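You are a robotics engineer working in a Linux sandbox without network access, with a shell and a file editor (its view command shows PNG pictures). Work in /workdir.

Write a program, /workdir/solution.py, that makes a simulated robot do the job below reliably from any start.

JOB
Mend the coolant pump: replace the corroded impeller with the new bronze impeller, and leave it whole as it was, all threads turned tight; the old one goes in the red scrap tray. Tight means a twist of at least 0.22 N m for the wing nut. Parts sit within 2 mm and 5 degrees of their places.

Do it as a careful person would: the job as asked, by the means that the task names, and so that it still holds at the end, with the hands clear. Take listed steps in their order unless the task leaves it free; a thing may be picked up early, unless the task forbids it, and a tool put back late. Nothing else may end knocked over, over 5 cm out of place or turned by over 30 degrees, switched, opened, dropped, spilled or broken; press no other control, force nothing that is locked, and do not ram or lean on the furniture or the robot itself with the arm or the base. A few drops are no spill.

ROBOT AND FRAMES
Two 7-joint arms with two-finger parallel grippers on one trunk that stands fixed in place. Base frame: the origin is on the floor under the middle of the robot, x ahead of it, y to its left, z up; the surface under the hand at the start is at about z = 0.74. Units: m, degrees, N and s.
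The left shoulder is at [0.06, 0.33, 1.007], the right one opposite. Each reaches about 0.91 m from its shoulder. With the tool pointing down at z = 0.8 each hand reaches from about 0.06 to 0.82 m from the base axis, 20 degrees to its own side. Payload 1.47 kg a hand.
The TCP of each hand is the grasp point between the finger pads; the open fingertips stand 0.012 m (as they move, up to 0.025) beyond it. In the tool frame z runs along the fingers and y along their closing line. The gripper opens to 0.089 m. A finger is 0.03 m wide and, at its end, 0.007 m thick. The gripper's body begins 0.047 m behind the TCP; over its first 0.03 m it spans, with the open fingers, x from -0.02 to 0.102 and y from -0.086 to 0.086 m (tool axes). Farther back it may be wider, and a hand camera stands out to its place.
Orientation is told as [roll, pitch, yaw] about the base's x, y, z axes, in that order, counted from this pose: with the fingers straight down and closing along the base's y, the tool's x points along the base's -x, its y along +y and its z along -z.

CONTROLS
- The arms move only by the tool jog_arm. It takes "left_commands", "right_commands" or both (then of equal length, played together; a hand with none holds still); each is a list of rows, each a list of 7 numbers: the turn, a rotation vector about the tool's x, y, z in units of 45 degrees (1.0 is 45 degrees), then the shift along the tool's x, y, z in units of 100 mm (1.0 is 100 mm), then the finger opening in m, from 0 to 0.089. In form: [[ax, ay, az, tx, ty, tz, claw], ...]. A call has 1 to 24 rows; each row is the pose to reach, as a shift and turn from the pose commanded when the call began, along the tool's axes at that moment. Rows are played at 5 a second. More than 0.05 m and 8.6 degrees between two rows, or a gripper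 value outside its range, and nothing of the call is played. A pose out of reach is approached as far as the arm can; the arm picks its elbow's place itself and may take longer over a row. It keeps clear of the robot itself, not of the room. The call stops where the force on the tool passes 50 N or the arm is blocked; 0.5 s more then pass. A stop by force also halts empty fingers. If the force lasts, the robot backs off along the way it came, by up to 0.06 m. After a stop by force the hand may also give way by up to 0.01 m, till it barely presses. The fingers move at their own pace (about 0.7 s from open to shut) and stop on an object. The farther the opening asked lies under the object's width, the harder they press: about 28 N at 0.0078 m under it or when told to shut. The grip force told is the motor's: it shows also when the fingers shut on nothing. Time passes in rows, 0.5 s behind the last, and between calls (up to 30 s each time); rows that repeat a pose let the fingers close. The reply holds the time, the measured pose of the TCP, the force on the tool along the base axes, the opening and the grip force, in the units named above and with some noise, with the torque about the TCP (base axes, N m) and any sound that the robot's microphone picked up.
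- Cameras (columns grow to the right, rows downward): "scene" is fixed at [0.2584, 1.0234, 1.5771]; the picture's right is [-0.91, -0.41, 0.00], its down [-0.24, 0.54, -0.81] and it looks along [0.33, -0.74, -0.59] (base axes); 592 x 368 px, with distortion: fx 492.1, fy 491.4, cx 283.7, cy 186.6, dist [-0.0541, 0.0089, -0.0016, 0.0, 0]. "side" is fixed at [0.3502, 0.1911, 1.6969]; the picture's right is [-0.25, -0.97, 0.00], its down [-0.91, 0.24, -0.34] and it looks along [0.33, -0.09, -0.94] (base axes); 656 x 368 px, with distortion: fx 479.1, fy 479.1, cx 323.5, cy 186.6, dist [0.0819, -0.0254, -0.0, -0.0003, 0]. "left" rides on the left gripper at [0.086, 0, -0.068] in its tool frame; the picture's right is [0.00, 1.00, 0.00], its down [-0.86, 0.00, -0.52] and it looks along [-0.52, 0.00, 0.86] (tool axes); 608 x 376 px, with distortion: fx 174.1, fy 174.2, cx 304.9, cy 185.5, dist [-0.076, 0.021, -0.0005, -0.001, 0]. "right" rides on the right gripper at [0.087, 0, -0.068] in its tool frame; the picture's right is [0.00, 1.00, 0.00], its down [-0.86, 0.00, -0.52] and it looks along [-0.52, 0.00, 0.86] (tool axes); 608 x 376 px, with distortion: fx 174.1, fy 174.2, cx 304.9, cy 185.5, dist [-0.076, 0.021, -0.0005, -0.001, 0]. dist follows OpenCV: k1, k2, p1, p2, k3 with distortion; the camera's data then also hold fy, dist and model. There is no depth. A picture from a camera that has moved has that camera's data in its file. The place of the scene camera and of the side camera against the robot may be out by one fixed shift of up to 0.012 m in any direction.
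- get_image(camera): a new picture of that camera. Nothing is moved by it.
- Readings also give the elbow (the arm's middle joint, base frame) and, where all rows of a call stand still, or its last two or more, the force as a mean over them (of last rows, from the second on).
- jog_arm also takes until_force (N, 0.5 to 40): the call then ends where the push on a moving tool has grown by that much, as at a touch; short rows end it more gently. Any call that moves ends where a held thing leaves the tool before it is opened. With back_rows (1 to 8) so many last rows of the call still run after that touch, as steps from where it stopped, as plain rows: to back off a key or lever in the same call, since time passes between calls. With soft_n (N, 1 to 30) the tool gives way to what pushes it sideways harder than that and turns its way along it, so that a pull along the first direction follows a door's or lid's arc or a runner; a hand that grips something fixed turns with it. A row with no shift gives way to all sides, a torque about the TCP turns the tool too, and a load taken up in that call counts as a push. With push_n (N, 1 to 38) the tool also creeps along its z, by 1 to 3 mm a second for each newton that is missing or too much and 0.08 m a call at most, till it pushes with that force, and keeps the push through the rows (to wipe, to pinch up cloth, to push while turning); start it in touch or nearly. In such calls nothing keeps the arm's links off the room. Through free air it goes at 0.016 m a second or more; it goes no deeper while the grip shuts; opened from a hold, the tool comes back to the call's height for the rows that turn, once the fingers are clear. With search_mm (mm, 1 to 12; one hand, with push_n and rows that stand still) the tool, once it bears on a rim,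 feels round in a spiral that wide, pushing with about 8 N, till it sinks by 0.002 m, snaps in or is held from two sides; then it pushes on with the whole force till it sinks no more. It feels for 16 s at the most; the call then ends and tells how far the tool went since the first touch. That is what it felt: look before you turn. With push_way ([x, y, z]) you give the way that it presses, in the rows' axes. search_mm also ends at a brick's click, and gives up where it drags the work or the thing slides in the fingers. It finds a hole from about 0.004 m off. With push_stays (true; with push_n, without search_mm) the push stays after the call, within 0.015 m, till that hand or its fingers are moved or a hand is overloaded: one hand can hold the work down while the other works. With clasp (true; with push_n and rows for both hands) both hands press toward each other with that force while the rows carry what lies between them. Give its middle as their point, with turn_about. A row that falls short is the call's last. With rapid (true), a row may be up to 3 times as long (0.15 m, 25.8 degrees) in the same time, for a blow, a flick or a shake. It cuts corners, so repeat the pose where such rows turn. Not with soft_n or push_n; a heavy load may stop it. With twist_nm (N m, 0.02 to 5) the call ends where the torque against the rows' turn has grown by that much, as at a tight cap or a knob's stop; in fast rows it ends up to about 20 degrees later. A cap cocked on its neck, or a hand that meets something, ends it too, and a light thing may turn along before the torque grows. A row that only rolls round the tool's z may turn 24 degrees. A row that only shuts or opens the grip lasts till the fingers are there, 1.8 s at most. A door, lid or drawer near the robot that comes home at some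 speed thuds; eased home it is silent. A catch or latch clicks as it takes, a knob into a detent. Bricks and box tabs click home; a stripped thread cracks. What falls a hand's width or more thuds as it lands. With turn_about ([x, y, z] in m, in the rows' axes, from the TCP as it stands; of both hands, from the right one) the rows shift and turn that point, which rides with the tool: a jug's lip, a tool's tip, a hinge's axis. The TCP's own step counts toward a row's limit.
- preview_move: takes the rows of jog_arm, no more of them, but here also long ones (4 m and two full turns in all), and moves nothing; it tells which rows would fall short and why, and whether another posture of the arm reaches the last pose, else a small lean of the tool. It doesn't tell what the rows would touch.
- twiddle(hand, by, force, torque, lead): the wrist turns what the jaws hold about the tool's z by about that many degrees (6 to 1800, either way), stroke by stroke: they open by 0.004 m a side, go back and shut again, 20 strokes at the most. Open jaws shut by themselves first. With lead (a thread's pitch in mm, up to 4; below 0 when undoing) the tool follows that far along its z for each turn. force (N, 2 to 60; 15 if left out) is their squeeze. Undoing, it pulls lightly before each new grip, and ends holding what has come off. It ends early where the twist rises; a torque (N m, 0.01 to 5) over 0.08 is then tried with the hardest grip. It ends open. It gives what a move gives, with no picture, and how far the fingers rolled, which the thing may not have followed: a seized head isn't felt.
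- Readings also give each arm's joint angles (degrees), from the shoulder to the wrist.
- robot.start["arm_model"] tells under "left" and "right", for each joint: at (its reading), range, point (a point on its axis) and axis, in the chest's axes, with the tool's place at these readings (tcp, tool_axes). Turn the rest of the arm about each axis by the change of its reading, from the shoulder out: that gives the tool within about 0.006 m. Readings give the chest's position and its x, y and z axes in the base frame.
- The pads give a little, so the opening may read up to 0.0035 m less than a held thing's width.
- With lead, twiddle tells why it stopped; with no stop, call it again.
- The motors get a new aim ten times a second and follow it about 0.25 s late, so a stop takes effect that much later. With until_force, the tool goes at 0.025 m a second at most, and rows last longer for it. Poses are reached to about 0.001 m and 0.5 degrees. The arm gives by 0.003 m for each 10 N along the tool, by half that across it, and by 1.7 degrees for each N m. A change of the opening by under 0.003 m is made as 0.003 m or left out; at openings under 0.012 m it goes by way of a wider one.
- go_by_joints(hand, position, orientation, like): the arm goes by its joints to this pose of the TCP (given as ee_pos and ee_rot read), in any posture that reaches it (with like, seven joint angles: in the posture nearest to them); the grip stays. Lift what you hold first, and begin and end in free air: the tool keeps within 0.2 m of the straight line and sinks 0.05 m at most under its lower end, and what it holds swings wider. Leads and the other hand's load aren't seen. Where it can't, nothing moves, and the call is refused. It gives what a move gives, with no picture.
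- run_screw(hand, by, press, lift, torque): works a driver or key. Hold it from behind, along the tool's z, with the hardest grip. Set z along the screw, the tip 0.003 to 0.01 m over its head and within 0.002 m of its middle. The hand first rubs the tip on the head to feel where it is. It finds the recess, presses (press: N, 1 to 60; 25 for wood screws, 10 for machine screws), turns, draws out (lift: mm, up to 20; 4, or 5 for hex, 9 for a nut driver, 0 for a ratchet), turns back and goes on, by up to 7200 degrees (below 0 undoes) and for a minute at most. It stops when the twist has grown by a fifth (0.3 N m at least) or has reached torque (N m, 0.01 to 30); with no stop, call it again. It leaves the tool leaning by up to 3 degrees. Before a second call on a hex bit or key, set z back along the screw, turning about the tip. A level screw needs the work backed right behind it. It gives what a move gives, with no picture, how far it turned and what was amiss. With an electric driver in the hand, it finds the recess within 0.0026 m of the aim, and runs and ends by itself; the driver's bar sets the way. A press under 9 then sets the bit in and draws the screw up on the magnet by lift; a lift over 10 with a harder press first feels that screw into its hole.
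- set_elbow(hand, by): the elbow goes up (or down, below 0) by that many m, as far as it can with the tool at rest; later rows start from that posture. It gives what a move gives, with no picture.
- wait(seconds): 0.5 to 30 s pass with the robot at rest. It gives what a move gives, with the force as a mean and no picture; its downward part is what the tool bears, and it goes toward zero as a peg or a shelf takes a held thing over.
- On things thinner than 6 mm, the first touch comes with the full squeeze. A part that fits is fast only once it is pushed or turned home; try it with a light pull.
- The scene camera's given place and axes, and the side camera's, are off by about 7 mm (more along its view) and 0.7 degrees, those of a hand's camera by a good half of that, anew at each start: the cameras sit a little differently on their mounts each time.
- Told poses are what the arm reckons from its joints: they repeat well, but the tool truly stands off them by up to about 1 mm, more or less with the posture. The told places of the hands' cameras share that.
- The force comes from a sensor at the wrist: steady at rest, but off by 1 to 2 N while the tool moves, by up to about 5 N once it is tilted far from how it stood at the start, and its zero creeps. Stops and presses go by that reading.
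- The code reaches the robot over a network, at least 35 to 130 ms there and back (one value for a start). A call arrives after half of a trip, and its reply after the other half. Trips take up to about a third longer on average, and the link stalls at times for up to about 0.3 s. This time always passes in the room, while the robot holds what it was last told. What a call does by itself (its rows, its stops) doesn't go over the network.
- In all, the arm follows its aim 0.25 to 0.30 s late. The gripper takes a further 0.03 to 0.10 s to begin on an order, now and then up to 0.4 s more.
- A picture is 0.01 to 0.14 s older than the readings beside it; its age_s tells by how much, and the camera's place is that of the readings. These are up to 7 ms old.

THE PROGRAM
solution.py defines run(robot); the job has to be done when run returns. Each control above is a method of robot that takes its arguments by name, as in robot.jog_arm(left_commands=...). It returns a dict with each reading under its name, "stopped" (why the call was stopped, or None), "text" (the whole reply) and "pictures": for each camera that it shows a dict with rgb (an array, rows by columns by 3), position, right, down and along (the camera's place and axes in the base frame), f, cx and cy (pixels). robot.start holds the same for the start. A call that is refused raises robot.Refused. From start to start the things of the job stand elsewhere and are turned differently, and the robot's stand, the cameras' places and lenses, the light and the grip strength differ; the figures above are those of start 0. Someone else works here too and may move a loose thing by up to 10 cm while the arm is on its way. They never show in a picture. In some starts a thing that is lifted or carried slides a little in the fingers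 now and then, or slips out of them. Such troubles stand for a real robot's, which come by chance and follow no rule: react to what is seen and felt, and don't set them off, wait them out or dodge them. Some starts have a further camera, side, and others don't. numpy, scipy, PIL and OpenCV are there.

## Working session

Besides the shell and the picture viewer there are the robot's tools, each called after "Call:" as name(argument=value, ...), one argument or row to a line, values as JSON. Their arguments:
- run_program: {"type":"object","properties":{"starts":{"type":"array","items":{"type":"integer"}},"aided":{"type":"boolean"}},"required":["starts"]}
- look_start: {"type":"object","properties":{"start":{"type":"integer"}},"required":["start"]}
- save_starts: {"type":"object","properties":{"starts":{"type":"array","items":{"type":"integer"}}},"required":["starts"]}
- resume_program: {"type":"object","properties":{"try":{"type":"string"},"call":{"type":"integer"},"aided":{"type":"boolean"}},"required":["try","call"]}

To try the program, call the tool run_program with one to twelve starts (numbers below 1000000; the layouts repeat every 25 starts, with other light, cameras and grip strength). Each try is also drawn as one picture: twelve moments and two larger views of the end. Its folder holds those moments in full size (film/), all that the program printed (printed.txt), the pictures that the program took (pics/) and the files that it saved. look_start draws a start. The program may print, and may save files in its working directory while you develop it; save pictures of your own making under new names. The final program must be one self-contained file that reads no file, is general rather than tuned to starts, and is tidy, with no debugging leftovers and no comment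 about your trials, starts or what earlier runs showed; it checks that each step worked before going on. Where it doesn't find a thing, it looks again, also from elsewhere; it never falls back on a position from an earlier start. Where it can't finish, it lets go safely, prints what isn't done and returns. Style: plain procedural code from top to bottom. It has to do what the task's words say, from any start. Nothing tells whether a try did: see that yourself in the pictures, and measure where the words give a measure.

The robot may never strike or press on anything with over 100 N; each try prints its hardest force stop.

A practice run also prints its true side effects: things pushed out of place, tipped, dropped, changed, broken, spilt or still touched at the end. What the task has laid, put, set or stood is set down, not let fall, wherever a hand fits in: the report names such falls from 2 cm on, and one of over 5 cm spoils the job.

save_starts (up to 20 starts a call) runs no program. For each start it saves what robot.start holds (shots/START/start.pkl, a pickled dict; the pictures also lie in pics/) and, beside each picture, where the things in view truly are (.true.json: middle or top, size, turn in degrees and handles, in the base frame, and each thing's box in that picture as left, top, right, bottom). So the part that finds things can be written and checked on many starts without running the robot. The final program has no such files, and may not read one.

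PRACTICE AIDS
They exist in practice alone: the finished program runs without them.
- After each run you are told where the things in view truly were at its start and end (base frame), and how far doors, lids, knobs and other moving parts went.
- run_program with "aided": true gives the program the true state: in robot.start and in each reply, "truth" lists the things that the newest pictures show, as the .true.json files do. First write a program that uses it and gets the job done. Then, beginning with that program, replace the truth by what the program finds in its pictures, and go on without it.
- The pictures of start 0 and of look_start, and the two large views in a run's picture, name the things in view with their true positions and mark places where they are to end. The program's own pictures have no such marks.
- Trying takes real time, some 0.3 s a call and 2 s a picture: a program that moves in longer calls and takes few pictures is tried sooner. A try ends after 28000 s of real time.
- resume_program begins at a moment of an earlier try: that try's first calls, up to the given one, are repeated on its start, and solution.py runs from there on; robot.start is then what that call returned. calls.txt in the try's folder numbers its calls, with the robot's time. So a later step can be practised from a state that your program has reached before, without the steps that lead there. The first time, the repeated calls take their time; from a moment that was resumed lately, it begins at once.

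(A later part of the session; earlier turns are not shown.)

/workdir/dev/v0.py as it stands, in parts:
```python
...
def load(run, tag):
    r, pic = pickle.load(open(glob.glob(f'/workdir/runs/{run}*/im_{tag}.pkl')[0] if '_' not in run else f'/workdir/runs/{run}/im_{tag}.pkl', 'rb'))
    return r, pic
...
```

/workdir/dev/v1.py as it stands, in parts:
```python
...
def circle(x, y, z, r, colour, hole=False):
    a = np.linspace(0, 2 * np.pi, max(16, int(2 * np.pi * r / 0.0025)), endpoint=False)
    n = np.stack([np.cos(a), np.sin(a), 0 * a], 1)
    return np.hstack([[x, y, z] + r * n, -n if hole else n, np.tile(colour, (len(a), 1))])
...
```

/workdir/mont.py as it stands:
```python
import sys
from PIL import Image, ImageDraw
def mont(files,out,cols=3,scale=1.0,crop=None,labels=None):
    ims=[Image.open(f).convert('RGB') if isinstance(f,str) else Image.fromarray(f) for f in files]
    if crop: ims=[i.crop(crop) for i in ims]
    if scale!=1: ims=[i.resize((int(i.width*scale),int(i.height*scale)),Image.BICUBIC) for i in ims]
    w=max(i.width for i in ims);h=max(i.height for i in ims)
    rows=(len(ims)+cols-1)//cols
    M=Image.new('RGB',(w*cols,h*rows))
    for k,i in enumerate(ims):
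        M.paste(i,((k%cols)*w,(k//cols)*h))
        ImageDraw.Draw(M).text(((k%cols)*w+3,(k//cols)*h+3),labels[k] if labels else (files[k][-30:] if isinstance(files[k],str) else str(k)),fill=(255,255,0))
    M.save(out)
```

View /workdir/v/a.png

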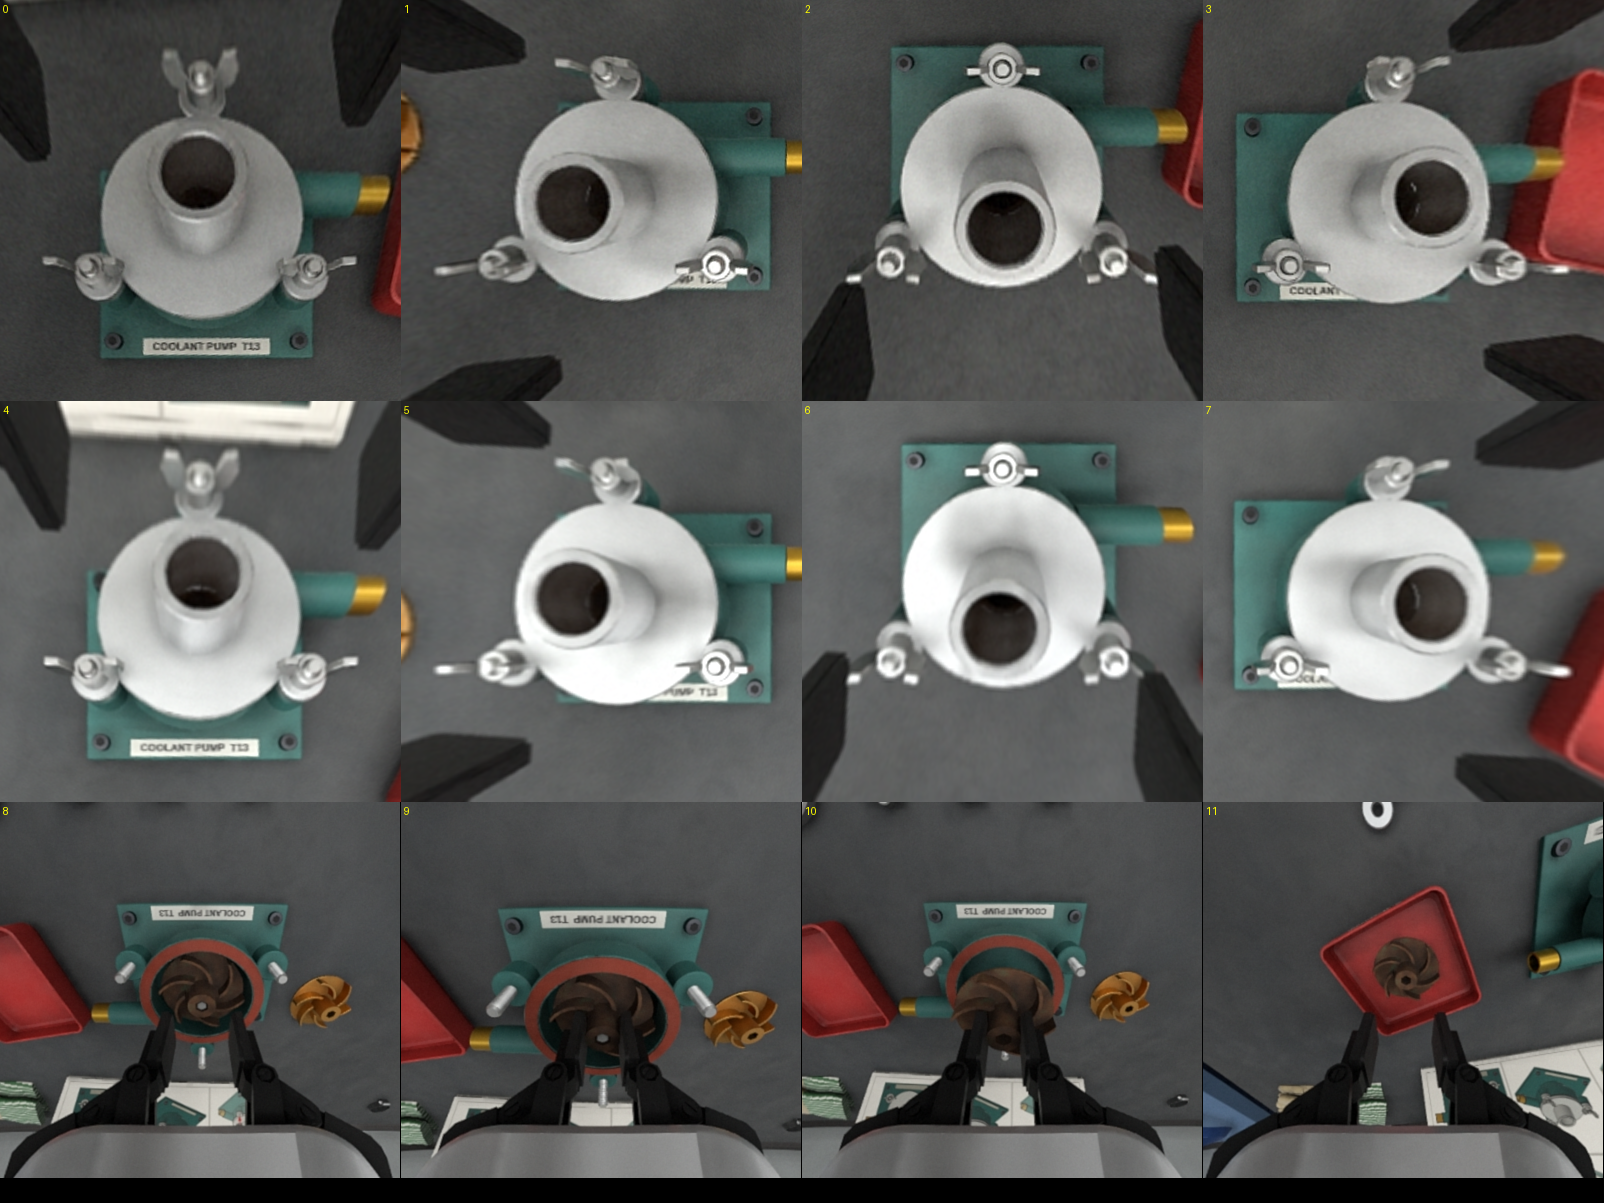

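```bash
cd /workdir/dev; cat > p1_head.py <<'E'
"""Replace the impeller of the coolant pump.

A pose is [x, y, z, yaw, lean about x, lean about y] in the base frame (m, degrees). For a part it tells
the middle of its foot, for a hand the point between its closed fingertips.
"""
import cv2
import numpy as np
from scipy.spatial.transform import Rotation

# ------------------------------------------------------------------------------------------------ robot

SIDE = {"left": 1, "right": -1}
DOWN = np.diag([-1.0, 1.0, -1.0])
TIP = 0.025                     # closed fingertips beyond the TCP
ROLL_RANGE = (20.0, 345.0)      # usable turn of the wrist, counted from "camera toward the shoulder"
LONGEST_STRETCH = 0.638         # shoulder to wrist, a little short of the straight arm

state = {}
aim = {}
grip = {}
mount = {}


class Trouble(Exception):
    """A step of the job could not be done."""


def pose_of(x, y, z, yaw=0.0, lean=(0.0, 0.0)):
    return np.array([x, y, z, yaw, *lean], float)


def raised(pose, by):
    return pose + [0, 0, by, 0, 0, 0]


def rotation(pose):
    lean = Rotation.from_rotvec([pose[4], pose[5], 0], degrees=True)
    return (lean * Rotation.from_euler("z", pose[3], degrees=True)).as_matrix()


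def nearest_angle(angle, near, period=360.0):
    return angle + period * np.round((near - angle) / period)


def pose_from(position, axes, near_yaw):
    hinge = np.cross([0, 0, 1], axes[:, 2])
    sine = max(np.linalg.norm(hinge), 1e-12)
    lean = hinge / sine * np.degrees(np.arctan2(sine, axes[2, 2]))
    flat = Rotation.from_rotvec(-lean, degrees=True).as_matrix() @ axes
    return pose_of(*position, nearest_angle(np.degrees(np.arctan2(flat[1, 0], flat[0, 0])), near_yaw), lean[:2])


def carried(pose, start, end):
    """Where pose goes when the frame that it is fixed to goes from start to end."""
    turn = rotation(end) @ rotation(start).T
    return pose_from(end[:3] + turn @ (pose[:3] - start[:3]), turn @ rotation(pose), pose[3] + end[3] - start[3])


def placed(points, pose):
    return points @ rotation(pose).T + pose[:3]


def apart(a, b):
    return float(np.hypot(a[0] - b[0], a[1] - b[1]))


def tilt(pose):
    return float(np.hypot(pose[4], pose[5]))


def shoulder(hand):
    return np.array([0.06, 0.33 * SIDE[hand], 1.007])


def bearing(hand, place):
    return np.degrees(np.arctan2(place[1] - shoulder(hand)[1], place[0] - shoulder(hand)[0]))


def tool_frame(pose):
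    axes = rotation(pose) @ DOWN
    return pose[:3] - TIP * axes[:, 2], axes


def stretch(hand, pose):
    tcp, axes = tool_frame(pose)
    arm = tcp - 0.247 * axes[:, 2] - shoulder(hand)
    along = arm @ axes[:, 2]
    return np.hypot(along, np.sqrt(arm @ arm - along ** 2) - 0.076)


def outward(hand, place, lean):
    """The lean that points the fingers away from the shoulder."""
    angle = np.radians(bearing(hand, place))
    return lean * np.sin(angle), -lean * np.cos(angle)


def stance(hand, place, height, roll):
    """The most upright pose of the hand over a place."""
    for lean in np.arange(0, 40, 0.5):
        pose = pose_of(*place[:2], height, bearing(hand, place) + SIDE[hand] * roll, outward(hand, place, lean))
        if stretch(hand, pose) < LONGEST_STRETCH:
            break
    return pose


def roll_of(hand, pose):
    return SIDE[hand] * (pose[3] - bearing(hand, pose))


def reading(hand, name):
    return state["reply"][f"{hand}_{name}"]


def measured(hand):
    axes = Rotation.from_euler("xyz", reading(hand, "ee_rot"), degrees=True).as_matrix()
    tip = np.array(reading(hand, "ee_pos")) - TIP * axes[:, 2]
    return pose_from(tip, axes, bearing(hand, tip) + SIDE[hand] * (reading(hand, "joint angles")[6] + 190))


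def follow(hand, way, **options):
    """Play (pose, opening) steps. Tells whether the hand went all the way."""
    for first in range(0, len(way), 24):
        steps = way[first:first + 24]
        origin, axes = tool_frame(aim[hand])
        rows = []
        for pose, opening in steps:
            tcp, to_axes = tool_frame(pose)
            turn = Rotation.from_matrix(axes.T @ to_axes).as_rotvec(degrees=True) / 45
            rows.append([float(v) for v in (*turn, *(axes.T @ (tcp - origin) * 10), opening)])
        reply = state["reply"] = state["robot"].jog_arm(**{hand + "_commands": rows}, **options)
        aim[hand], grip[hand] = steps[-1][0].copy(), steps[-1][1]
        if reply["stopped"] or "out of reach" in reply["text"]:
            aim[hand] = measured(hand)
            return False
    return True


def line(start, end, opening, step, turn):
    count = int(max(1, np.ceil(np.linalg.norm(end[:3] - start[:3]) / step - 1e-6),
                    np.ceil(np.linalg.norm(end[3:] - start[3:]) / turn - 1e-6)))
    return [(start + (end - start) * k / count, opening) for k in range(1, count + 1)]


def move(hand, pose, opening=None, step=0.04, turn=8.0, hold=0, **options):
    way = line(aim[hand], pose, grip[hand] if opening is None else opening, step, turn)
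    if turn > 8:
        options["rapid"] = True
    return follow(hand, way + way[-1:] * hold, **options)


def set_fingers(hand, opening):
    follow(hand, [(aim[hand], opening)])
    return reading(hand, "opening")


def lower(hand, by, force=3.0, step=0.001):
    """Go straight down. Tells whether something was touched on the way."""
    return not move(hand, raised(aim[hand], -by), step=step, until_force=force)

E
cat > p2_shapes.py <<'E'

# ----------------------------------------------------------------------------------------------- shapes
# An edge point is [x, y, z, outward normal (3), colour weights (3), wall]. The weighted colour is higher
# on the inner side. With a wall below it (wall > 0) an edge only counts where that wall faces away from
# the camera, at the foot of a wall (wall < 0) only where it faces the camera.
# A solid is an upright cylinder (x, y, radius, bottom, top).

LIGHT, GREEN, RED, TEAL, WARM = (1 / 3, 1 / 3, 1 / 3), (0, 1, 0), (1, -1, 0), (-1, 1, 0), (1, 0, -1)
STUDS = [(0.066 * np.cos(a), 0.066 * np.sin(a)) for a in np.radians([0, 120, 240])]
IMPELLER_SEAT, SHAFT_TOP, COVER_SEAT, NUT_SEAT, STUD_TOP, TUBE_TOP = 0.043, 0.071, 0.064, 0.072, 0.085, 0.104
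TRAY_FLOOR, TRAY_RIM = 0.004, 0.030


def edge_points(points, z, normals, colour, wall):
    return np.array([[*p, z, *n, 0, *colour, wall] for p, n in zip(points, normals)])


def ring(x, y, z, radius, colour, count, hole=False, wall=0.0):
    angle = np.linspace(0, 2 * np.pi, count, endpoint=False)
    normals = np.stack([np.cos(angle), np.sin(angle)], 1)
    return edge_points([x, y] + radius * normals, z, -normals if hole else normals, colour, wall)


def polygon(corners, z, colour, count, margin, hole=False, wall=0.0):
    points, normals = [], []
    for a, b in zip(np.array(corners), np.roll(corners, -1, 0)):
        points += [a + (b - a) * t for t in np.linspace(margin, 1 - margin, count)]
        normals += [np.array([b[1] - a[1], a[0] - b[0]]) / np.linalg.norm(b - a) * (-1 if hole else 1)] * count
    return edge_points(points, z, normals, colour, wall)


def box(x0, x1, y0, y1):
    return [(x0, y0), (x1, y0), (x1, y1), (x0, y1)]


def vane(turn):
    u = np.linspace(-0.85, 0.8, 10) + np.array([[0], [1e-3]])
    angle = np.radians(turn - 3.88 + 27.44 * u - 0.71 * u * u)
    middle, ahead = (0.027 + 0.012 * u)[..., None] * np.stack([np.cos(angle), np.sin(angle)], -1)
    normals = (ahead - middle)[:, ::-1] * [1, -1] / np.linalg.norm(ahead - middle, axis=1)[:, None]
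    return np.vstack([edge_points(middle + s * 0.00117 * normals, 0.0145, s * normals, GREEN, 0) for s in (1, -1)])


def cover_edges(z):
    return [ring(0, 0, z + 0.008, 0.0551, LIGHT, 90, wall=0.008), ring(0, 0, z + 0.04, 0.0161, LIGHT, 36, hole=True),
            *[ring(x, y, z + 0.008, 0.0122, LIGHT, 24, wall=0.008) for x, y in STUDS]]


def cover_solids(z):
    return [(0, 0, 0.023, z + 0.008, z + 0.04), (0, 0, 0.056, z, z + 0.0075),
            *[(x, y, 0.013, z, z + 0.0075) for x, y in STUDS]]


HEXAGON = [(np.cos(a), np.sin(a)) for a in np.radians(np.arange(0, 360, 60))]
PLATE = [polygon(box(-0.075, 0.0747, -0.0848, 0.0848), 0.0075, TEAL, 14, 0.05, wall=0.008),
         polygon(box(-0.0725, -0.0596, -0.05, 0.05), 0.009, LIGHT, 12, 0.2)]
HOUSING = [(0, 0, 0.056, 0.03, 0.063), *[(x, y, 0.014, 0.04, 0.063) for x, y in STUDS]]
CLOSED_PUMP = dict(
    edges=np.vstack(PLATE + cover_edges(COVER_SEAT)), period=360, radius=0.11, paint="teal", level=0.01,
    solids=HOUSING + cover_solids(COVER_SEAT) + [(x, y, 0.009, NUT_SEAT, STUD_TOP) for x, y in STUDS])
OPEN_PUMP = dict(
    edges=np.vstack(PLATE + [ring(0, 0, COVER_SEAT, 0.0546, RED, 80), ring(0, 0, COVER_SEAT, 0.0458, RED, 70, hole=True),
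                             *[ring(x, y, 0.084, 0.0034, LIGHT, 14, wall=0.02) for x, y in STUDS]]),
    solids=HOUSING, period=360, radius=0.11)
TRAY = dict(
    edges=np.vstack([polygon(box(-0.07, 0.07, -0.07, 0.07), TRAY_RIM, RED, 14, 0.12, wall=0.03),
                     polygon(box(-0.07, 0.07, -0.07, 0.07), 0, RED, 14, 0.12, wall=-0.03)]),
    solids=[], period=90, radius=0.1, paint="red", level=0.015)
NEW_IMPELLER = dict(
    name="bronze impeller",
    edges=np.vstack([ring(0, 0, 0.0026, 0.0397, WARM, 70), *[vane(turn) for turn in range(0, 360, 60)],
                     ring(0, 0, 0.029, 0.0119, GREEN, 24),
                     polygon(0.0058 * np.array(HEXAGON), 0.029, LIGHT, 4, 0.25, hole=True)]),
    solids=[(0, 0, 0.013, 0.004, 0.028), (0, 0, 0.04, 0, 0.0026)], period=60, radius=0.04, height=0.029,
    paint="bronze", level=0.01, width=0.024, opening=0.045, grip_height=0.0155)
OLD_IMPELLER = dict(NEW_IMPELLER, name="corroded impeller", paint="brown")
COVER = dict(
    name="cover",
    edges=np.vstack(cover_edges(0) + [ring(x, y, 0.008, 0.005, LIGHT, 16, hole=True, wall=0.008) for x, y in STUDS]),
    solids=cover_solids(0), period=120, radius=0.078, height=0.04,
    paint="light", level=0.008, width=0.044, opening=0.068, grip_height=0.016)
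NUT = dict(
    name="wing nut",
    edges=np.vstack([ring(0, 0, 0.00985, 0.0076, LIGHT, 20), ring(0, 0, 0.00985, 0.0045, LIGHT, 14, hole=True),
                     polygon(box(0.0108, 0.0172, -0.0016, 0.0016), 0.0198, LIGHT, 3, 0.3),
                     polygon(box(-0.0172, -0.0108, -0.0016, 0.0016), 0.0198, LIGHT, 3, 0.3)]),
    solids=[], period=180, radius=0.02, height=0.02,
    paint="light", level=0.012, width=0.016, opening=0.046, grip_height=0.0035)

E
cat > p3_vision.py <<'E'

# ----------------------------------------------------------------------------------------------- vision


def view_from(camera, picture):
    view = dict(picture, camera=camera, image=picture["rgb"].astype(np.float32), position=np.array(picture["position"]),
                axes=Rotation.from_matrix(np.array([picture[k] for k in ("right", "down", "along")]).T).as_matrix())
    if camera in SIDE:
        view.update(hand=measured(camera), opening=reading(camera, "opening"))
    return view


def look(camera):
    return view_from(camera, state["robot"].get_image(camera=camera)["pictures"][camera])


def camera_frame(view):
    offset = mount.get(view["camera"], np.zeros(6))
    return view["position"] + view["axes"] @ offset[:3], view["axes"] @ Rotation.from_rotvec(offset[3:]).as_matrix()


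def project(view, points):
    position, axes = camera_frame(view)
    local = (points - position) @ axes
    depth = np.maximum(local[..., 2], 1e-3)
    x, y = local[..., 0] / depth, local[..., 1] / depth
    k1, k2, p1, p2, k3 = view.get("dist", np.zeros(5))
    r2 = x * x + y * y
    scale = 1 + r2 * (k1 + r2 * (k2 + r2 * k3))
    return np.stack([view["cx"] + view["f"] * (x * scale + 2 * p1 * x * y + p2 * (r2 + 2 * x * x)),
                     view["cy"] + view.get("fy", view["f"]) * (y * scale + p1 * (r2 + 2 * y * y) + 2 * p2 * x * y)], -1)


def sample(image, pixels, how=cv2.INTER_LINEAR):
    pixels = pixels.astype(np.float32)
    return cv2.remap(image, pixels[..., 0], pixels[..., 1], how, borderMode=cv2.BORDER_REPLICATE)


def in_sight(view, points, things=()):
    """Which points lie in the picture and behind neither the gripper nor one of the (shape, pose) things."""
    eye = camera_frame(view)[0]
    pixels = project(view, points)
    seen = np.all((pixels > 6) & (pixels < np.array(view["image"].shape[1::-1]) - 7), -1)
    if "hand" in view:
        tcp, axes = tool_frame(view["hand"])
        source, target = (eye - tcp) @ axes, (points - tcp) @ axes
        for x in (0.018, 0, -0.018):
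            t = (x - source[0]) / np.minimum(target[..., 0] - source[0], -1e-6)
            y = np.abs(source[1] + t * (target[..., 1] - source[1])) - view["opening"] / 2
            z = source[2] + t * (target[..., 2] - source[2])
            seen &= ~((t < 1) & ((z < -0.04) | (z < 0.028) & (y > -0.002) & (y < 0.021 - 0.4 * z)))
    for shape, pose in things:
        axes = rotation(pose)
        source, target = (eye - pose[:3]) @ axes, (points - pose[:3]) @ axes
        for x, y, radius, bottom, top in shape["solids"]:
            for z in np.linspace(bottom, top, 5):
                t = (z - target[..., 2]) / (source[2] - target[..., 2])
                cut = target[..., :2] + t[..., None] * (source[:2] - target[..., :2]) - [x, y]
                seen &= ~((z > target[..., 2] - 0.0005) & (top > target[..., 2] + 0.0005)
                          & (np.linalg.norm(cut, axis=-1) < radius))
    return seen


def outline(view, shape, pose, others):
    """The visible edge points of a shape: their rows, places, pixels and outward directions in the picture."""
    edges, axes = shape["edges"], rotation(pose)
    points, normals = placed(edges[:, :3], pose), edges[:, 3:6] @ axes.T
    rays = camera_frame(view)[0] - points
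    keep = edges[:, 9] * np.sum(normals * rays, 1) / np.abs(rays @ axes[:, 2]) < 0.0003
    keep &= in_sight(view, points, [(shape, pose), *others])
    points, normals = points[keep], normals[keep]
    pixels = project(view, points)
    along = project(view, points + 1e-4 * np.cross(axes[:, 2], normals)) - pixels
    across = along[:, ::-1] * [1, -1] / np.maximum(np.linalg.norm(along, axis=1), 1e-9)[:, None]
    across *= np.sign(np.sum(across * (project(view, points + 1e-4 * normals) - pixels), 1))[:, None]
    return edges[keep], points, pixels, across


def scan(views, shape, pose, span, yaws, others=()):
    """The pose on a grid round the given one at which the shape's edges show the most contrast."""
    steps = np.linspace(-span, span, 2 * int(np.ceil(span / min(0.003, shape["radius"] / 20))) + 1)
    shifts = np.array([(x, y, 0) for x in steps for y in steps])
    images = [cv2.GaussianBlur(view["image"], (0, 0), 0.7) for view in views]
    best, best_score = pose, -np.inf
    for yaw in yaws:
        turned = pose + [0, 0, 0, yaw, 0, 0]
        total, count = np.zeros(len(shifts)), 10
        for view, image in zip(views, images):
            edges, points, _, across = outline(view, shape, turned, others)
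            if len(edges):
                pixels = project(view, points + shifts[:, None])
                step = sample(image, pixels - 1.5 * across) - sample(image, pixels + 1.5 * across)
                total += np.tanh(np.einsum("snc,nc->sn", step, edges[:, 6:9]) / 20).sum(1)
                count += len(edges)
        if total.max() / count > best_score:
            best, best_score = turned + [*shifts[total.argmax()], 0, 0, 0], total.max() / count
    return best


def match_edges(view, shape, pose, others, reach):
    """For each visible edge point: its place on the shape, the nearest fitting edge, its normal and a weight."""
    edges, _, pixels, across = outline(view, shape, pose, others)
    if not len(edges):
        return edges[:, :3], pixels, across, np.zeros(0)
    offsets = np.arange(-reach - 1, reach + 1.01, 0.25)
    lines = pixels[:, None] + offsets[:, None] * across[:, None]
    colours = np.mean([sample(view["image"], lines + side * across[:, None, ::-1] * [1, -1], cv2.INTER_CUBIC)
                       for side in (-0.7, 0, 0.7)], 0)
    profile = np.einsum("nsc,nc->ns", colours, edges[:, 6:9])
    slope, offsets = (profile[:, :-6] - profile[:, 6:]) / 1.5, offsets[4:-4]
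    before, here, after = slope[:, :-2], slope[:, 1:-1], slope[:, 2:]
    peaks = (here >= before) & (here > after) & (here > 2.5)
    pick = np.arange(len(edges)), np.argmax(peaks * here * np.exp(-0.5 * (offsets / reach) ** 2), 1)
    bend = np.minimum(before[pick] - 2 * here[pick] + after[pick], -1e-6)
    offset = offsets[pick[1]] + 0.25 * np.clip(0.5 * (before[pick] - after[pick]) / bend, -1, 1) - 0.17
    return edges[:, :3], pixels + offset[:, None] * across, across, peaks[pick] * np.minimum(1, here[pick] / 12)


def fit(views, shape, pose, slack, others=(), reaches=(4, 3, 2, 2, 1.5), calibrate=None):
    """Pull a pose onto the edges in the views; slack tells how sure each of its six numbers is.

    With calibrate, the mount of that camera is adjusted too. Returns the pose and the share of edge points
    that agree with it.
    """
    prior, sigma = np.array(pose, float), np.array(slack, float)
    if calibrate:
        prior, sigma = np.append(prior, np.zeros(6)), np.append(sigma, [0.004] * 3 + [0.008] * 3)
    values = np.append(pose, mount[calibrate]) if calibrate else prior.copy()

    def misses(trial):
        if calibrate:
            mount[calibrate] = trial[6:]
        return np.concatenate([np.sum((project(view, placed(points, trial[:6])) - found) * across, 1)
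                               for view, (points, found, across, _) in zip(views, matches)])

    for reach in reaches:
        matches = [match_edges(view, shape, values[:6], others, reach) for view in views]
        strength = np.concatenate([match[3] for match in matches])
        miss = misses(values)
        slopes = np.stack([(misses(values + nudge * 1e-3) - miss) * 1e3 for nudge in np.diag(sigma)], 1)
        change = np.zeros(len(values))
        for _ in range(8):
            weight = 4 * strength / (1 + ((miss + slopes @ change) / (0.2 * reach)) ** 2)
            change = np.linalg.solve(slopes.T @ (slopes * weight[:, None]) + np.eye(len(values)),
                                     -slopes.T @ (weight * miss) - (values - prior) / sigma)
        values = values + change * sigma
        miss = misses(values)
    return values[:6], np.sum((strength > 0) & (np.abs(miss) < 0.7)) / max(len(miss), 0.3 * len(shape["edges"]))


CELL = 0.004
GRID = np.stack(np.meshgrid(np.arange(0.28, 0.96, CELL), np.arange(-0.56, 0.56, CELL), indexing="ij"), -1)


def paint_map(view, level):
    """The bench from above, as the view shows it at a height over the top: a mask for each kind of paint."""
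    points = np.dstack([GRID, np.full(GRID.shape[:2], state["table"] + level)])
    seen = in_sight(view, points)
    colours = sample(view["image"], project(view, points))
    if not seen.any():
        seen[0, 0] = True
    levels = colours[seen].sum(1)
    bench = np.median(colours[seen][levels <= np.percentile(levels, 60)], 0)
    red, green, blue = np.moveaxis(colours / np.maximum(bench, 1), -1, 0) + 0.02
    grey = (red + green + blue) / 3
    vivid = 1 - np.minimum(np.minimum(red, green), blue) / np.maximum(np.maximum(red, green), blue)
    masks = dict(teal=(green > 1.35 * red) & (green > blue),
                 red=(red > 1.9 * green) & (green < 1.3 * blue) & (red > 0.8),
                 bronze=(red > 1.15 * green) & (green > 1.35 * blue) & (red > 1.05),
                 brown=(red > 1.1 * green) & (green > 1.07 * blue) & (red < 1.7),
                 light=(vivid < 0.18) & (grey > 1.45),
                 bench=(vivid < 0.15) & (grey > 0.65) & (grey < 1.3))
    return {name: mask & seen for name, mask in masks.items()} | {"seen": seen}


def share(mask, inner, outer):
    """For each cell, the share of the ring round it that the mask covers."""
    reach = int(outer / CELL)
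    distance = CELL * np.hypot(*np.mgrid[-reach:reach + 1, -reach:reach + 1])
    kernel = ((distance >= inner) & (distance <= outer)).astype(np.float32)
    return cv2.filter2D(mask.astype(np.float32), -1, kernel / kernel.sum(), borderType=cv2.BORDER_CONSTANT)


def blobs(view, shape, allowed=True):
    """Places where the view shows a patch of the shape's paint and size, the likeliest first."""
    masks = paint_map(view, shape["level"])
    paint, radius = masks[shape["paint"]], shape["radius"]
    score = share(paint, 0, 0.85 * radius) - share(paint | masks["light"], 1.2 * radius, 1.2 * radius + 0.025)
    score = score * allowed
    places = []
    while len(places) < 4 and score.max() > 0.08:
        places.append(GRID[np.unravel_index(score.argmax(), score.shape)])
        score[np.linalg.norm(GRID - places[-1], axis=-1) < 1.5 * radius] = 0
    return places

E
cat > off.py <<'E'
import pickle,glob,json,sys,time
sys.path.insert(0,'/workdir')
exec(''.join(open('/workdir/dev/'+f).read() for f in sorted(glob.glob1('/workdir/dev','p[1-5]_*.py'))))
from mont import mont
np.set_printoptions(precision=4, suppress=True, linewidth=200)
state['table']=0.74
def shot(s):
    r=pickle.load(open(f'/workdir/shots/{s}/start.pkl','rb')); state['reply']=r
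    T={}
    for f in glob.glob(f'/workdir/shots/{s}/pics/*.true.json'):
        for t in json.load(open(f))['things']: T[t['name']]=t
    return {c:view_from(c,p) for c,p in r['pictures'].items()},T
def old(run,tag,hand):
    r,pic=pickle.load(open(glob.glob(f'/workdir/runs/{run}*/im_{tag}.pkl')[0] if '_' not in run else f'/workdir/runs/{run}/im_{tag}.pkl','rb')); state['reply']=r
    return view_from(hand,pic)
def draw(v,shape,pose,others=(),scale=4,pad=14,size=None):
    e,P,uv,n=outline(v,shape,pose,others); al=project(v,placed(shape['edges'][:,:3],pose))
    x0,y0=np.maximum(al.min(0).astype(int)-pad,0); x1,y1=al.max(0).astype(int)+pad
    crop=v['rgb'][y0:y1,x0:x1]
    if size: scale=size/max(crop.shape[:2])
    im=cv2.resize(crop,None,fx=scale,fy=scale,interpolation=cv2.INTER_CUBIC)
    for p in uv: cv2.circle(im,(int(round((p[0]-x0+0.5)*scale-0.5)),int(round((p[1]-y0+0.5)*scale-0.5))),1,(255,0,255),-1)
    return im
E
cat > t.py <<'E'
from off import *
t0=time.time()
for s in range(40):
    V,T=shot(s)
    tru={'P':np.array(T['corroded impeller']['centre'][:2]) if 'corroded impeller' in T else np.array(T['pump cover']['centre'][:2])-[0.0115,0],'T':np.array(T['scrap']['top'][:2]),'I':np.array(T['bronze impeller']['centre'][:2])}
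    out=[]
    for k,sh in (('P',CLOSED_PUMP),('T',TRAY),('I',NEW_IMPELLER)):
        o=k
        for c in ('left','right','scene','side'):
            if c not in V: o+='       '; continue
            b=blobs(V[c],sh); d=[apart(p,tru[k]) for p in b]
            o+=' %d/%d:%2d'%(np.argmin(d),len(b),min(99,min(d)*1000)) if b else ' ------'
        out.append(o)
    print('%2d'%s,' | '.join(out))
print(time.time()-t0)
E
python3 t.py
```

```text
 0 P 0/1: 2 0/1:22 0/1:42 0/1:14 | T 0/1:35 0/1: 5 0/1:38 0/1:13 | I 0/1: 8 0/1:19 0/1:43 0/2:19
 1 P 0/1:24 0/1:34 0/1:36 0/1:24 | T 0/1:21 0/1: 1 0/1:20 0/1:12 | I 0/1: 9 0/2: 5 0/1:26 0/2:10
 2 P 0/1:14 0/1:18 0/1: 7 0/1: 8 | T 0/1:17 0/1: 4 0/1:12 0/1: 9 | I 0/2: 8 0/2:17 0/1: 7 0/2: 7
 3 P 0/1:31 0/1:36 0/1:10 0/1: 4 | T 0/1:20 0/1: 6 0/1:46 0/1:12 | I 0/1: 8 0/2: 8 0/1: 5 0/2: 3
 4 P 0/1:14 0/1: 2 0/1: 6 0/1:14 | T 0/1: 8 0/1:14 0/1: 8 0/1:12 | I 0/1: 7 ------ 0/1:15 0/2:10
 5 P 0/1:20 0/1:12 0/1: 4 0/1: 3 | T 0/1: 3 0/1: 7 0/1:12 0/1: 2 | I 0/2: 1 0/1:99 0/2:13 0/2:12
 6 P 0/1: 5 0/2: 9 0/1:27 0/1:14 | T 0/1:17 0/1: 9 0/1:16 0/1: 5 | I ------ 0/3:16 0/1:15 0/2:12
 7 P 0/1:14 0/2:23 0/1:26 0/1:36 | T 0/1: 3 0/1: 5 0/1:33 0/1:19 | I 0/1:20 0/1:22 0/1:12 0/2: 8
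 8 P 0/1: 4 0/1: 1 0/1:25 0/1: 1 | T 0/1:16 0/1: 8 0/1:16 0/1:11 | I 0/2: 3 0/2: 6 0/1:14 0/2:21
 9 P 0/1:14 0/2:11 0/1:36 ------ | T 0/1:11 0/1: 1 0/1:35 0/1:64 | I 0/1:12 0/1: 4 0/2:19 0/1:13
10 P 0/1:22 0/1:10 0/1:17 0/1: 6 | T 0/1:12 0/1:11 0/1:15 0/1: 4 | I 0/1:18 0/2:15 0/1:25 0/2: 7
11 P 0/1:13 0/2:24 0/1:12 0/1:10 | T 0/1: 3 0/1: 7 0/1:51 0/1: 6 | I 0/1:10 0/2:34 0/1: 9 0/2: 1
12 P 0/1: 8 0/1:32 0/1:20 0/1: 5 | T 0/1:17 0/1: 9 0/1:15 0/1: 5 | I 0/1: 1 0/1:99 0/1:15 0/2: 6
13 P 0/2:10 0/1: 6 0/1: 8 0/1:26 | T 0/1: 5 0/1: 5 0/1: 5 0/1: 5 | I 0/2: 6 0/2: 6 0/1:10 0/2:10
14 P 0/1:22 0/1: 4 0/1:24 0/1: 5 | T 0/1:24 0/1: 2 0/1:12 0/1: 8 | I 0/1:15 0/2:23 0/2:23 0/2: 9
15 P 0/1:10 0/2: 8 0/1:30 0/1: 6 | T 0/1: 4 0/1: 4 0/1:15 0/1:20 | I 0/2: 7 0/2: 5 0/2:24 0/2:14
16 P 0/1:14 0/1: 7 0/1: 9 0/1:14 | T 0/1: 8 0/1: 4 0/1: 0 0/1:13 | I 0/1:18 0/2:17 0/2: 6 0/3:10
17 P 0/1:10 0/1: 6 0/1:29 0/1: 2 | T 0/1:12 0/1: 9 ------ 0/1: 6 | I 0/1:13 0/2: 6 0/1:12 0/2: 8
18 P 0/1:24 0/1:26 0/1:20 0/1:10 | T 0/1: 7 0/1:25 0/1:15 0/1:22 | I 0/1:12 0/2: 8 0/2:12 0/2: 3
19 P 0/1:15 0/1:30 0/1:10 0/1:14 | T 0/1:12 0/1:14 0/1:11 0/1:10 | I 0/1:12 0/1:12 0/2:12 0/1:14
20 P 0/1:10 0/1:18 0/1:17 0/1: 9 | T 0/1:16 0/1: 5 0/1: 9 0/1: 9 | I 0/1: 8 0/2:16 0/1:13 0/1:11
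21 P 0/1:24 0/1:10 0/1:19 0/1: 7 | T 0/1:15 0/1: 2 0/1:26 0/1:11 | I 0/1:14 0/2: 6 0/2:21 0/2: 5
22 P 0/1:20 0/1:29 0/1:12 0/1: 4 | T 0/1:13 0/1:25 0/1:37 0/1: 4 | I 0/1:13 0/2:11 0/1: 3 0/2:11
23 P 0/1:16 0/1:21 0/1:27 0/1:22 | T 0/1:14 0/1: 5 0/1:57 0/1: 5 | I 0/1: 8 0/2:13 0/1:12 0/2: 6
24 P 0/1: 8 0/1:10 0/1:12 0/1: 4 | T 0/1: 9 0/1: 2 0/1: 6 0/1:16 | I 0/1: 3 0/2:11 0/1:12 0/2: 8
25 P 0/1:20 0/1: 9 0/1:18 0/1: 9 | T 0/1:41 0/1: 5 0/1:13 0/1:15 | I 0/1:21 0/2:16 0/2:20 0/2: 9
26 P 0/1:24 0/2: 7 0/1:24 0/1:24 | T 0/1: 4 0/1: 7 0/1: 3 0/1: 5 | I 0/1: 9 0/1:11 0/1: 5 0/2: 5
27 P 0/1:18 0/1: 7 0/1:12 0/1: 7 | T 0/1:41 0/1: 4 0/1: 8 0/1:16 | I 0/1:12 0/3: 8 0/2: 8 0/3: 7
28 P 0/1: 9 0/1:17 0/1:29 0/1:14 | T 0/1:12 0/1:12 0/1:49 0/1:24 | I 0/2: 8 0/2:17 0/1:21 0/2:17
29 P 0/1:10 0/1: 8 0/1:22 0/1:10 | T 0/1:22 0/1: 7 0/1:13 0/1:41 | I 0/2: 5 ------ 0/2:17 0/2:13
30 P 0/1:14 0/1:32 0/1:16 0/1: 8 | T 0/1: 2 0/1:23 0/1:23 0/1: 6 | I 0/2: 9 0/1:99 0/2:31 0/2:13
31 P 0/1: 7 0/2:12 0/1:29 0/1: 4 | T 0/1:15 0/1: 6 0/1:20 0/1:11 | I 0/1:99 0/3:12 0/1:21 0/3: 8
32 P 0/1:21 0/1: 4 0/1: 8 0/1:30 | T 0/1:10 0/1: 9 0/1:26 0/1:25 | I 0/1:20 0/1:23 0/2:18 0/2: 9
33 P 0/1: 5 0/1:17 0/1:38 0/1: 8 | T 0/1:16 0/1:11 0/1:24 0/1: 4 | I 0/2: 6 0/2:12 0/1:35 0/2: 9
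34 P 0/1: 6 0/1: 6 0/1:22 0/1: 6 | T 0/1: 9 0/1:14 0/1:11 ------ | I 0/1: 4 0/1: 4 0/2:23 0/1:99
35 P 0/1: 2 0/2:15 0/1:25 0/1:14 | T 0/1: 9 0/1: 1 0/1:12 0/1: 7 | I 0/1: 3 0/3:15 0/2:29 0/3:21
36 P 0/1: 2 0/2:16 0/1:38 0/1: 7 | T 0/1:10 0/1: 2 0/1:20 0/1:10 | I 0/1: 6 0/2:19 0/2:46 0/2: 5
37 P 0/1:11 0/1: 5 0/1:16 0/1:12 | T 0/1:12 0/1: 6 0/1:12 0/1:10 | I 0/1:12 0/1:51 0/1: 8 0/2: 7
38 P 0/1: 2 0/1:11 0/1:14 0/2: 2 | T 0/1:14 0/1: 0 0/1:24 0/1: 0 | I 0/1: 2 0/2: 6 0/1:22 0/2: 6
39 P 0/1:18 0/1:31 0/1:22 0/1:15 | T 0/1:10 0/1: 4 0/1:20 0/1:12 | I 0/1: 4 0/1:99 0/1:13 0/2: 9
5.818230390548706
```

```bash
cd /workdir/dev; cat > t.py <<'E'
from off import *
M=pickle.load(open('mounts.pkl','rb'))
def rec(v,sh,place,span,z=0.74,slack=(0.01,0.01,0.004,5,0.5,0.5)):
    t0=time.process_time()
    p=scan([v],sh,pose_of(*place,z),span,np.arange(0,sh['period'],np.clip(0.25/sh['radius'],3,10)))
    p,q=fit([v],sh,p,slack)
    return p,round(q,2),round(time.process_time()-t0,1)
ims=[]
for s,h in [(0,'left'),(3,'right'),(6,'right'),(10,'right'),(12,'left'),(17,'left')]:
    mount.clear()
    V=[old(f'012_start{s}',f'p{k}',h) for k in range(4)]
    b=blobs(V[0],CLOSED_PUMP); print(s,b)
    p,q,t=rec(V[0],CLOSED_PUMP,b[0],0.036); print(' pump',p,q,t)
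    mount[h]=np.zeros(6)
    p,q=fit(V,CLOSED_PUMP,p,[0.01,0.01,0.004,3,0.15,0.15],reaches=(8,8,5,3,2,2,1.5),calibrate=h); print(' cal',p,q,mount[h]-M[s][0])
    out=[]
    for x,y in STUDS:
        n=carried(pose_of(x,y,NUT_SEAT),np.zeros(6),p)
        n=scan(V,NUT,n,0,np.arange(0,180,5),[(COVER,raised(p,COVER_SEAT))])
        n2,q=fit(V,NUT,n,[0.0005,0.0005,0.002,5,0.2,0.2],[(COVER,raised(p,COVER_SEAT))],reaches=(2,1.5,1.5))
        out.append((n[3].round(),n2[3].round(1),((n2-n)[:3]*1000).round(1),q.round(2)))
    print(' wings',out)
    for t in ('b0','b1'):
        v=old(f'012_start{s}',t,'left')
        for b in blobs(v,NEW_IMPELLER): print(' imp',b,*rec(v,NEW_IMPELLER,b,0.02))
        for b in blobs(v,TRAY): print(' tray',b,*rec(v,TRAY,b,0.04))
mount['right']=M[5][0]
for t,sh in (('o4',TRAY),('o4',OLD_IMPELLER),('c5',COVER),('o4',COVER),('o4',NUT),('c0',NUT),('o0',OLD_IMPELLER)):
    v=old('011',t,'right')
    for b in blobs(v,sh):
        r=rec(v,sh,b,0.02); print(t,sh.get('name'),b,*r)
        try: ims.append(draw(v,sh,r[0],size=280))
        except Exception: pass
mont(ims,'../v/a.png',6)
E
python3 t.py
```

```text
0 [array([0.644, 0.12 ])]
 pump [ 0.6594  0.1277  0.7392  0.1455 -0.2089 -0.4076] 0.89 1.0
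 cal [ 0.6613  0.1309  0.7391  0.1047 -0.0143 -0.1953] 0.8581363004172462 [-0.0001 -0.0005  0.0008  0.      0.0007 -0.0016]
 wings [(np.float64(90.0), np.float64(90.3), array([-0.3, -0.1, -0.3]), np.float64(0.61)), (np.float64(90.0), np.float64(89.8), array([ 0.2, -0.1,  0.1]), np.float64(0.68)), (np.float64(90.0), np.float64(90.6), array([-0. ,  0. , -0.1]), np.float64(0.7))]
 imp [0.708 0.368] [ 0.7121  0.373   0.7382 42.6696 -0.1849  0.3014] 0.97 0.1
 imp [0.708 0.368] [ 0.7125  0.3728  0.7387 42.6593 -0.0321  0.0314] 0.93 0.1
3 [array([ 0.916, -0.088]), array([ 0.648, -0.076])]
 pump [  0.9019  -0.1137   0.7383 309.2717  -0.2568   0.1692] 0.36 0.4
 cal [  0.902   -0.1156   0.7369 309.2693  -0.2284   0.1769] 0.2260061919504644 [ 0.0015 -0.0045 -0.0029  0.0001 -0.0106 -0.0013]
 wings [(np.float64(484.0), np.float64(483.2), array([-0. , -0.1,  0.9]), np.float64(0.14)), (np.float64(374.0), np.float64(374.4), array([ 0. , -0.1, -1. ]), np.float64(0.16)), (np.float64(479.0), np.float64(479.5), array([-0.4,  0.3, -1.4]), np.float64(0.21))]
 imp [0.52  0.132] [ 0.528   0.1326  0.7352 55.2426 -0.0145  0.0755] 0.9 0.1
 imp [ 0.94  -0.544] [ 0.9237 -0.5297  0.7388  3.7931 -0.1062  0.1566] 0.18 0.1
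 tray [ 0.692 -0.268] [ 0.6931 -0.2535  0.7327 83.5096 -0.0973  0.5837] 0.7 0.1
 imp [0.52  0.132] [ 0.5282  0.1328  0.7349 55.1843  0.0823  0.0479] 0.92 0.1
 tray [ 0.692 -0.268] [ 0.6931 -0.2513  0.7336 82.9915 -0.0681  0.7161] 0.65 0.1
6 [array([ 0.604, -0.028])]
 pump [ 0.6136 -0.022   0.7417  0.3544 -0.288  -0.3603] 0.9 0.9
 cal [ 0.6096 -0.0194  0.7418  0.1802 -0.1143 -0.125 ] 0.851963746223565 [-0.0003  0.0009 -0.0015 -0.0001  0.0016 -0.0028]
 wings [(np.float64(90.0), np.float64(89.7), array([-0.3,  0. , -0.4]), np.float64(0.53)), (np.float64(90.0), np.float64(90.2), array([ 0.1, -0.2,  0. ]), np.float64(0.71)), (np.float64(90.0), np.float64(90.1), array([0.2, 0.2, 0.1]), np.float64(0.69))]
 imp [ 0.728 -0.048] [ 0.7212 -0.0431  0.745  39.856   0.0371  0.3286] 0.8 0.1
 imp [ 0.628 -0.176] [ 0.6237 -0.1886  0.735   9.6539  0.0696 -0.0777] 0.11 0.1
 tray [ 0.632 -0.268] [ 0.6091 -0.2617  0.7387 78.3049  0.1379  0.0575] 0.98 0.1
 imp [ 0.732 -0.048] [ 0.7216 -0.0435  0.7452 39.705  -0.012   0.1921] 0.75 0.1
 imp [ 0.628 -0.18 ] [ 0.6144 -0.1861  0.7376 39.1056 -0.0409  0.0069] 0.09 0.1
 tray [ 0.636 -0.268] [ 0.6095 -0.263   0.7395 78.0228  0.156   0.1162] 0.8 0.1
10 [array([ 0.608, -0.08 ]), array([ 0.868, -0.064])]
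 pump [ 0.6162 -0.0696  0.7361 -0.0698 -0.3282 -0.4688] 0.86 0.8
 cal [ 0.6106 -0.0702  0.7358 -0.11   -0.1418 -0.1317] 0.872093023255814 [ 0.0001 -0.0022  0.0036 -0.     -0.0006  0.0012]
 wings [(np.float64(90.0), np.float64(89.4), array([-0.4, -0.1, -0.4]), np.float64(0.46)), (np.float64(90.0), np.float64(89.7), array([ 0.2, -0.4,  0.2]), np.float64(0.7)), (np.float64(90.0), np.float64(89.7), array([0.2, 0.4, 0.2]), np.float64(0.68))]
 imp [0.588 0.096] [ 0.5931  0.097   0.7385 28.8463 -0.1189  0.3095] 0.89 0.1
 imp [0.9   0.476] [ 0.9265  0.4784  0.7397 25.0257 -0.1369  0.1633] 0.23 0.0
 tray [ 0.612 -0.292] [ 0.598  -0.3011  0.734  30.279   0.4563  0.2969] 0.74 0.1
 imp [0.588 0.096] [ 0.5936  0.097   0.7381 28.6784 -0.0865  0.4302] 0.91 0.1
 imp [0.9   0.492] [ 0.9219  0.4843  0.7417 24.7821 -0.0921  0.055 ] 0.25 0.0
 tray [ 0.616 -0.316] [ 0.6169 -0.3342  0.7403 29.4573 -0.0459  0.0691] 0.39 0.0
12 [array([0.652, 0.076])]
 pump [ 0.66    0.079   0.7447  0.1515 -0.4056 -0.5651] 0.89 0.9
 cal [ 0.6606  0.0796  0.7444  0.0889 -0.2192 -0.211 ] 0.853448275862069 [-0.0002  0.0023 -0.0037 -0.      0.0009 -0.0017]
 wings [(np.float64(90.0), np.float64(89.8), array([-0.3, -0.2, -0.4]), np.float64(0.58)), (np.float64(90.0), np.float64(89.9), array([ 0.3, -0.2,  0.2]), np.float64(0.67)), (np.float64(90.0), np.float64(90.1), array([ 0.1, -0.1, -0.1]), np.float64(0.68))]
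 imp [0.812 0.272] [ 0.8154  0.2695  0.7444  8.5936 -0.1543  0.4658] 0.96 0.1
 imp [0.816 0.268] [ 0.8156  0.2696  0.745   8.7114 -0.2371  0.3554] 0.92 0.1
17 [array([0.6 , 0.02]), array([0.912, 0.12 ])]
 pump [ 0.6103  0.025   0.7373  0.0298 -0.3579 -0.2517] 0.89 0.9
 cal [ 0.6103  0.0296  0.7371 -0.0479 -0.1356 -0.0175] 0.876967095851216 [-0.0001 -0.0015  0.0025 -0.0001  0.0002  0.0001]
 wings [(np.float64(90.0), np.float64(89.7), array([-0.3, -0.1, -0.3]), np.float64(0.67)), (np.float64(90.0), np.float64(90.1), array([ 0.1, -0.2,  0.2]), np.float64(0.76)), (np.float64(90.0), np.float64(90.0), array([ 0.1,  0.2, -0.1]), np.float64(0.72))]
 imp [0.588 0.276] [ 0.5955  0.278   0.7374 56.3749  0.0105  0.2783] 0.94 0.1
 imp [0.588 0.276] [ 0.5958  0.2781  0.7373 56.2665 -0.1106  0.3525] 0.92 0.1
o4 None [ 0.688 -0.26 ] [ 0.6818 -0.2579  0.74   12.1221 -0.2961  0.5417] 1.0 0.0
o4 corroded impeller [ 0.68  -0.252] [ 0.682  -0.2584  0.7449 45.3572 -0.0035 -0.0593] 0.66 0.1
o4 corroded impeller [ 0.772 -0.288] [ 0.7524 -0.2993  0.7412 54.3588  0.0113  0.1017] 0.23 0.1
o4 corroded impeller [ 0.696 -0.092] [ 0.6941 -0.0739  0.7369 16.0255  0.0212  0.3978] 0.18 0.1
o4 corroded impeller [ 0.68  -0.312] [ 0.6605 -0.3201  0.7367 12.3059  0.1264  0.0036] 0.13 0.1
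c5 cover [ 0.464 -0.224] [ 0.4698 -0.2201  0.7405 99.8431 -0.1346 -0.072 ] 0.93 0.1
c5 cover [ 0.552 -0.016] [ 0.5623 -0.0017  0.7401 70.7355  0.2371  0.3515] 0.21 0.1
c5 cover [0.772 0.02 ] [ 0.7922  0.024   0.7402 12.9346 -0.1305 -0.0008] 0.16 0.1
o4 cover [ 0.92 -0.04] [ 0.9194 -0.0581  0.7421 81.4155  0.2167  0.195 ] 0.2 0.1
o4 cover [0.928 0.08 ] [ 0.9458  0.105   0.7371 64.2259 -0.1989  0.0323] 0.28 0.1
o4 cover [ 0.92  -0.328] [ 0.9059 -0.349   0.7417 74.5697  0.0231  0.008 ] 0.23 0.1
o4 cover [ 0.616 -0.016] [ 0.6019 -0.0291  0.7414 45.6969  0.0806  0.0156] 0.15 0.1
o4 wing nut [0.94  0.148] [ 0.9405  0.1584  0.7421 40.4451  0.0773  0.042 ] 0.17 0.1
o4 wing nut [ 0.94  -0.284] [  0.9291  -0.2828   0.741  149.1935   0.0025  -0.0438] 0.33 0.1
o4 wing nut [ 0.896 -0.108] [  0.8859  -0.1264   0.7403 138.8255  -0.0231  -0.0045] 0.3 0.1
o4 wing nut [ 0.904 -0.276] [  0.8826  -0.2761   0.74   147.8541  -0.0172  -0.0223] 0.38 0.1
c0 wing nut [ 0.924 -0.428] [  0.9116  -0.4096   0.7406 154.0793  -0.0105  -0.0334] 0.34 0.1
c0 wing nut [ 0.784 -0.02 ] [ 0.7895 -0.0158  0.7393 20.7137  0.0015  0.024 ] 0.33 0.1
c0 wing nut [ 0.928 -0.392] [  0.9113  -0.4093   0.7407 154.6462  -0.0217  -0.029 ] 0.34 0.1
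c0 wing nut [ 0.736 -0.068] [ 0.7388 -0.0624  0.7394 85.9023 -0.0316 -0.0048] 0.22 0.1
o0 corroded impeller [ 0.676 -0.02 ] [ 0.6861 -0.0283  0.7437  1.6415  0.0231 -0.0965] 0.27 0.1
o0 corroded impeller [0.708 0.14 ] [ 0.7036  0.1387  0.7406  0.6586 -0.067   0.1206] 0.93 0.1
o0 corroded impeller [ 0.672 -0.344] [ 0.6544 -0.3456  0.7392 32.6533 -0.0898  0.1977] 0.13 0.1
o0 corroded impeller [ 0.744 -0.328] [ 0.7463 -0.3245  0.7402 34.3262 -0.2301 -0.0658] 0.21 0.1
```

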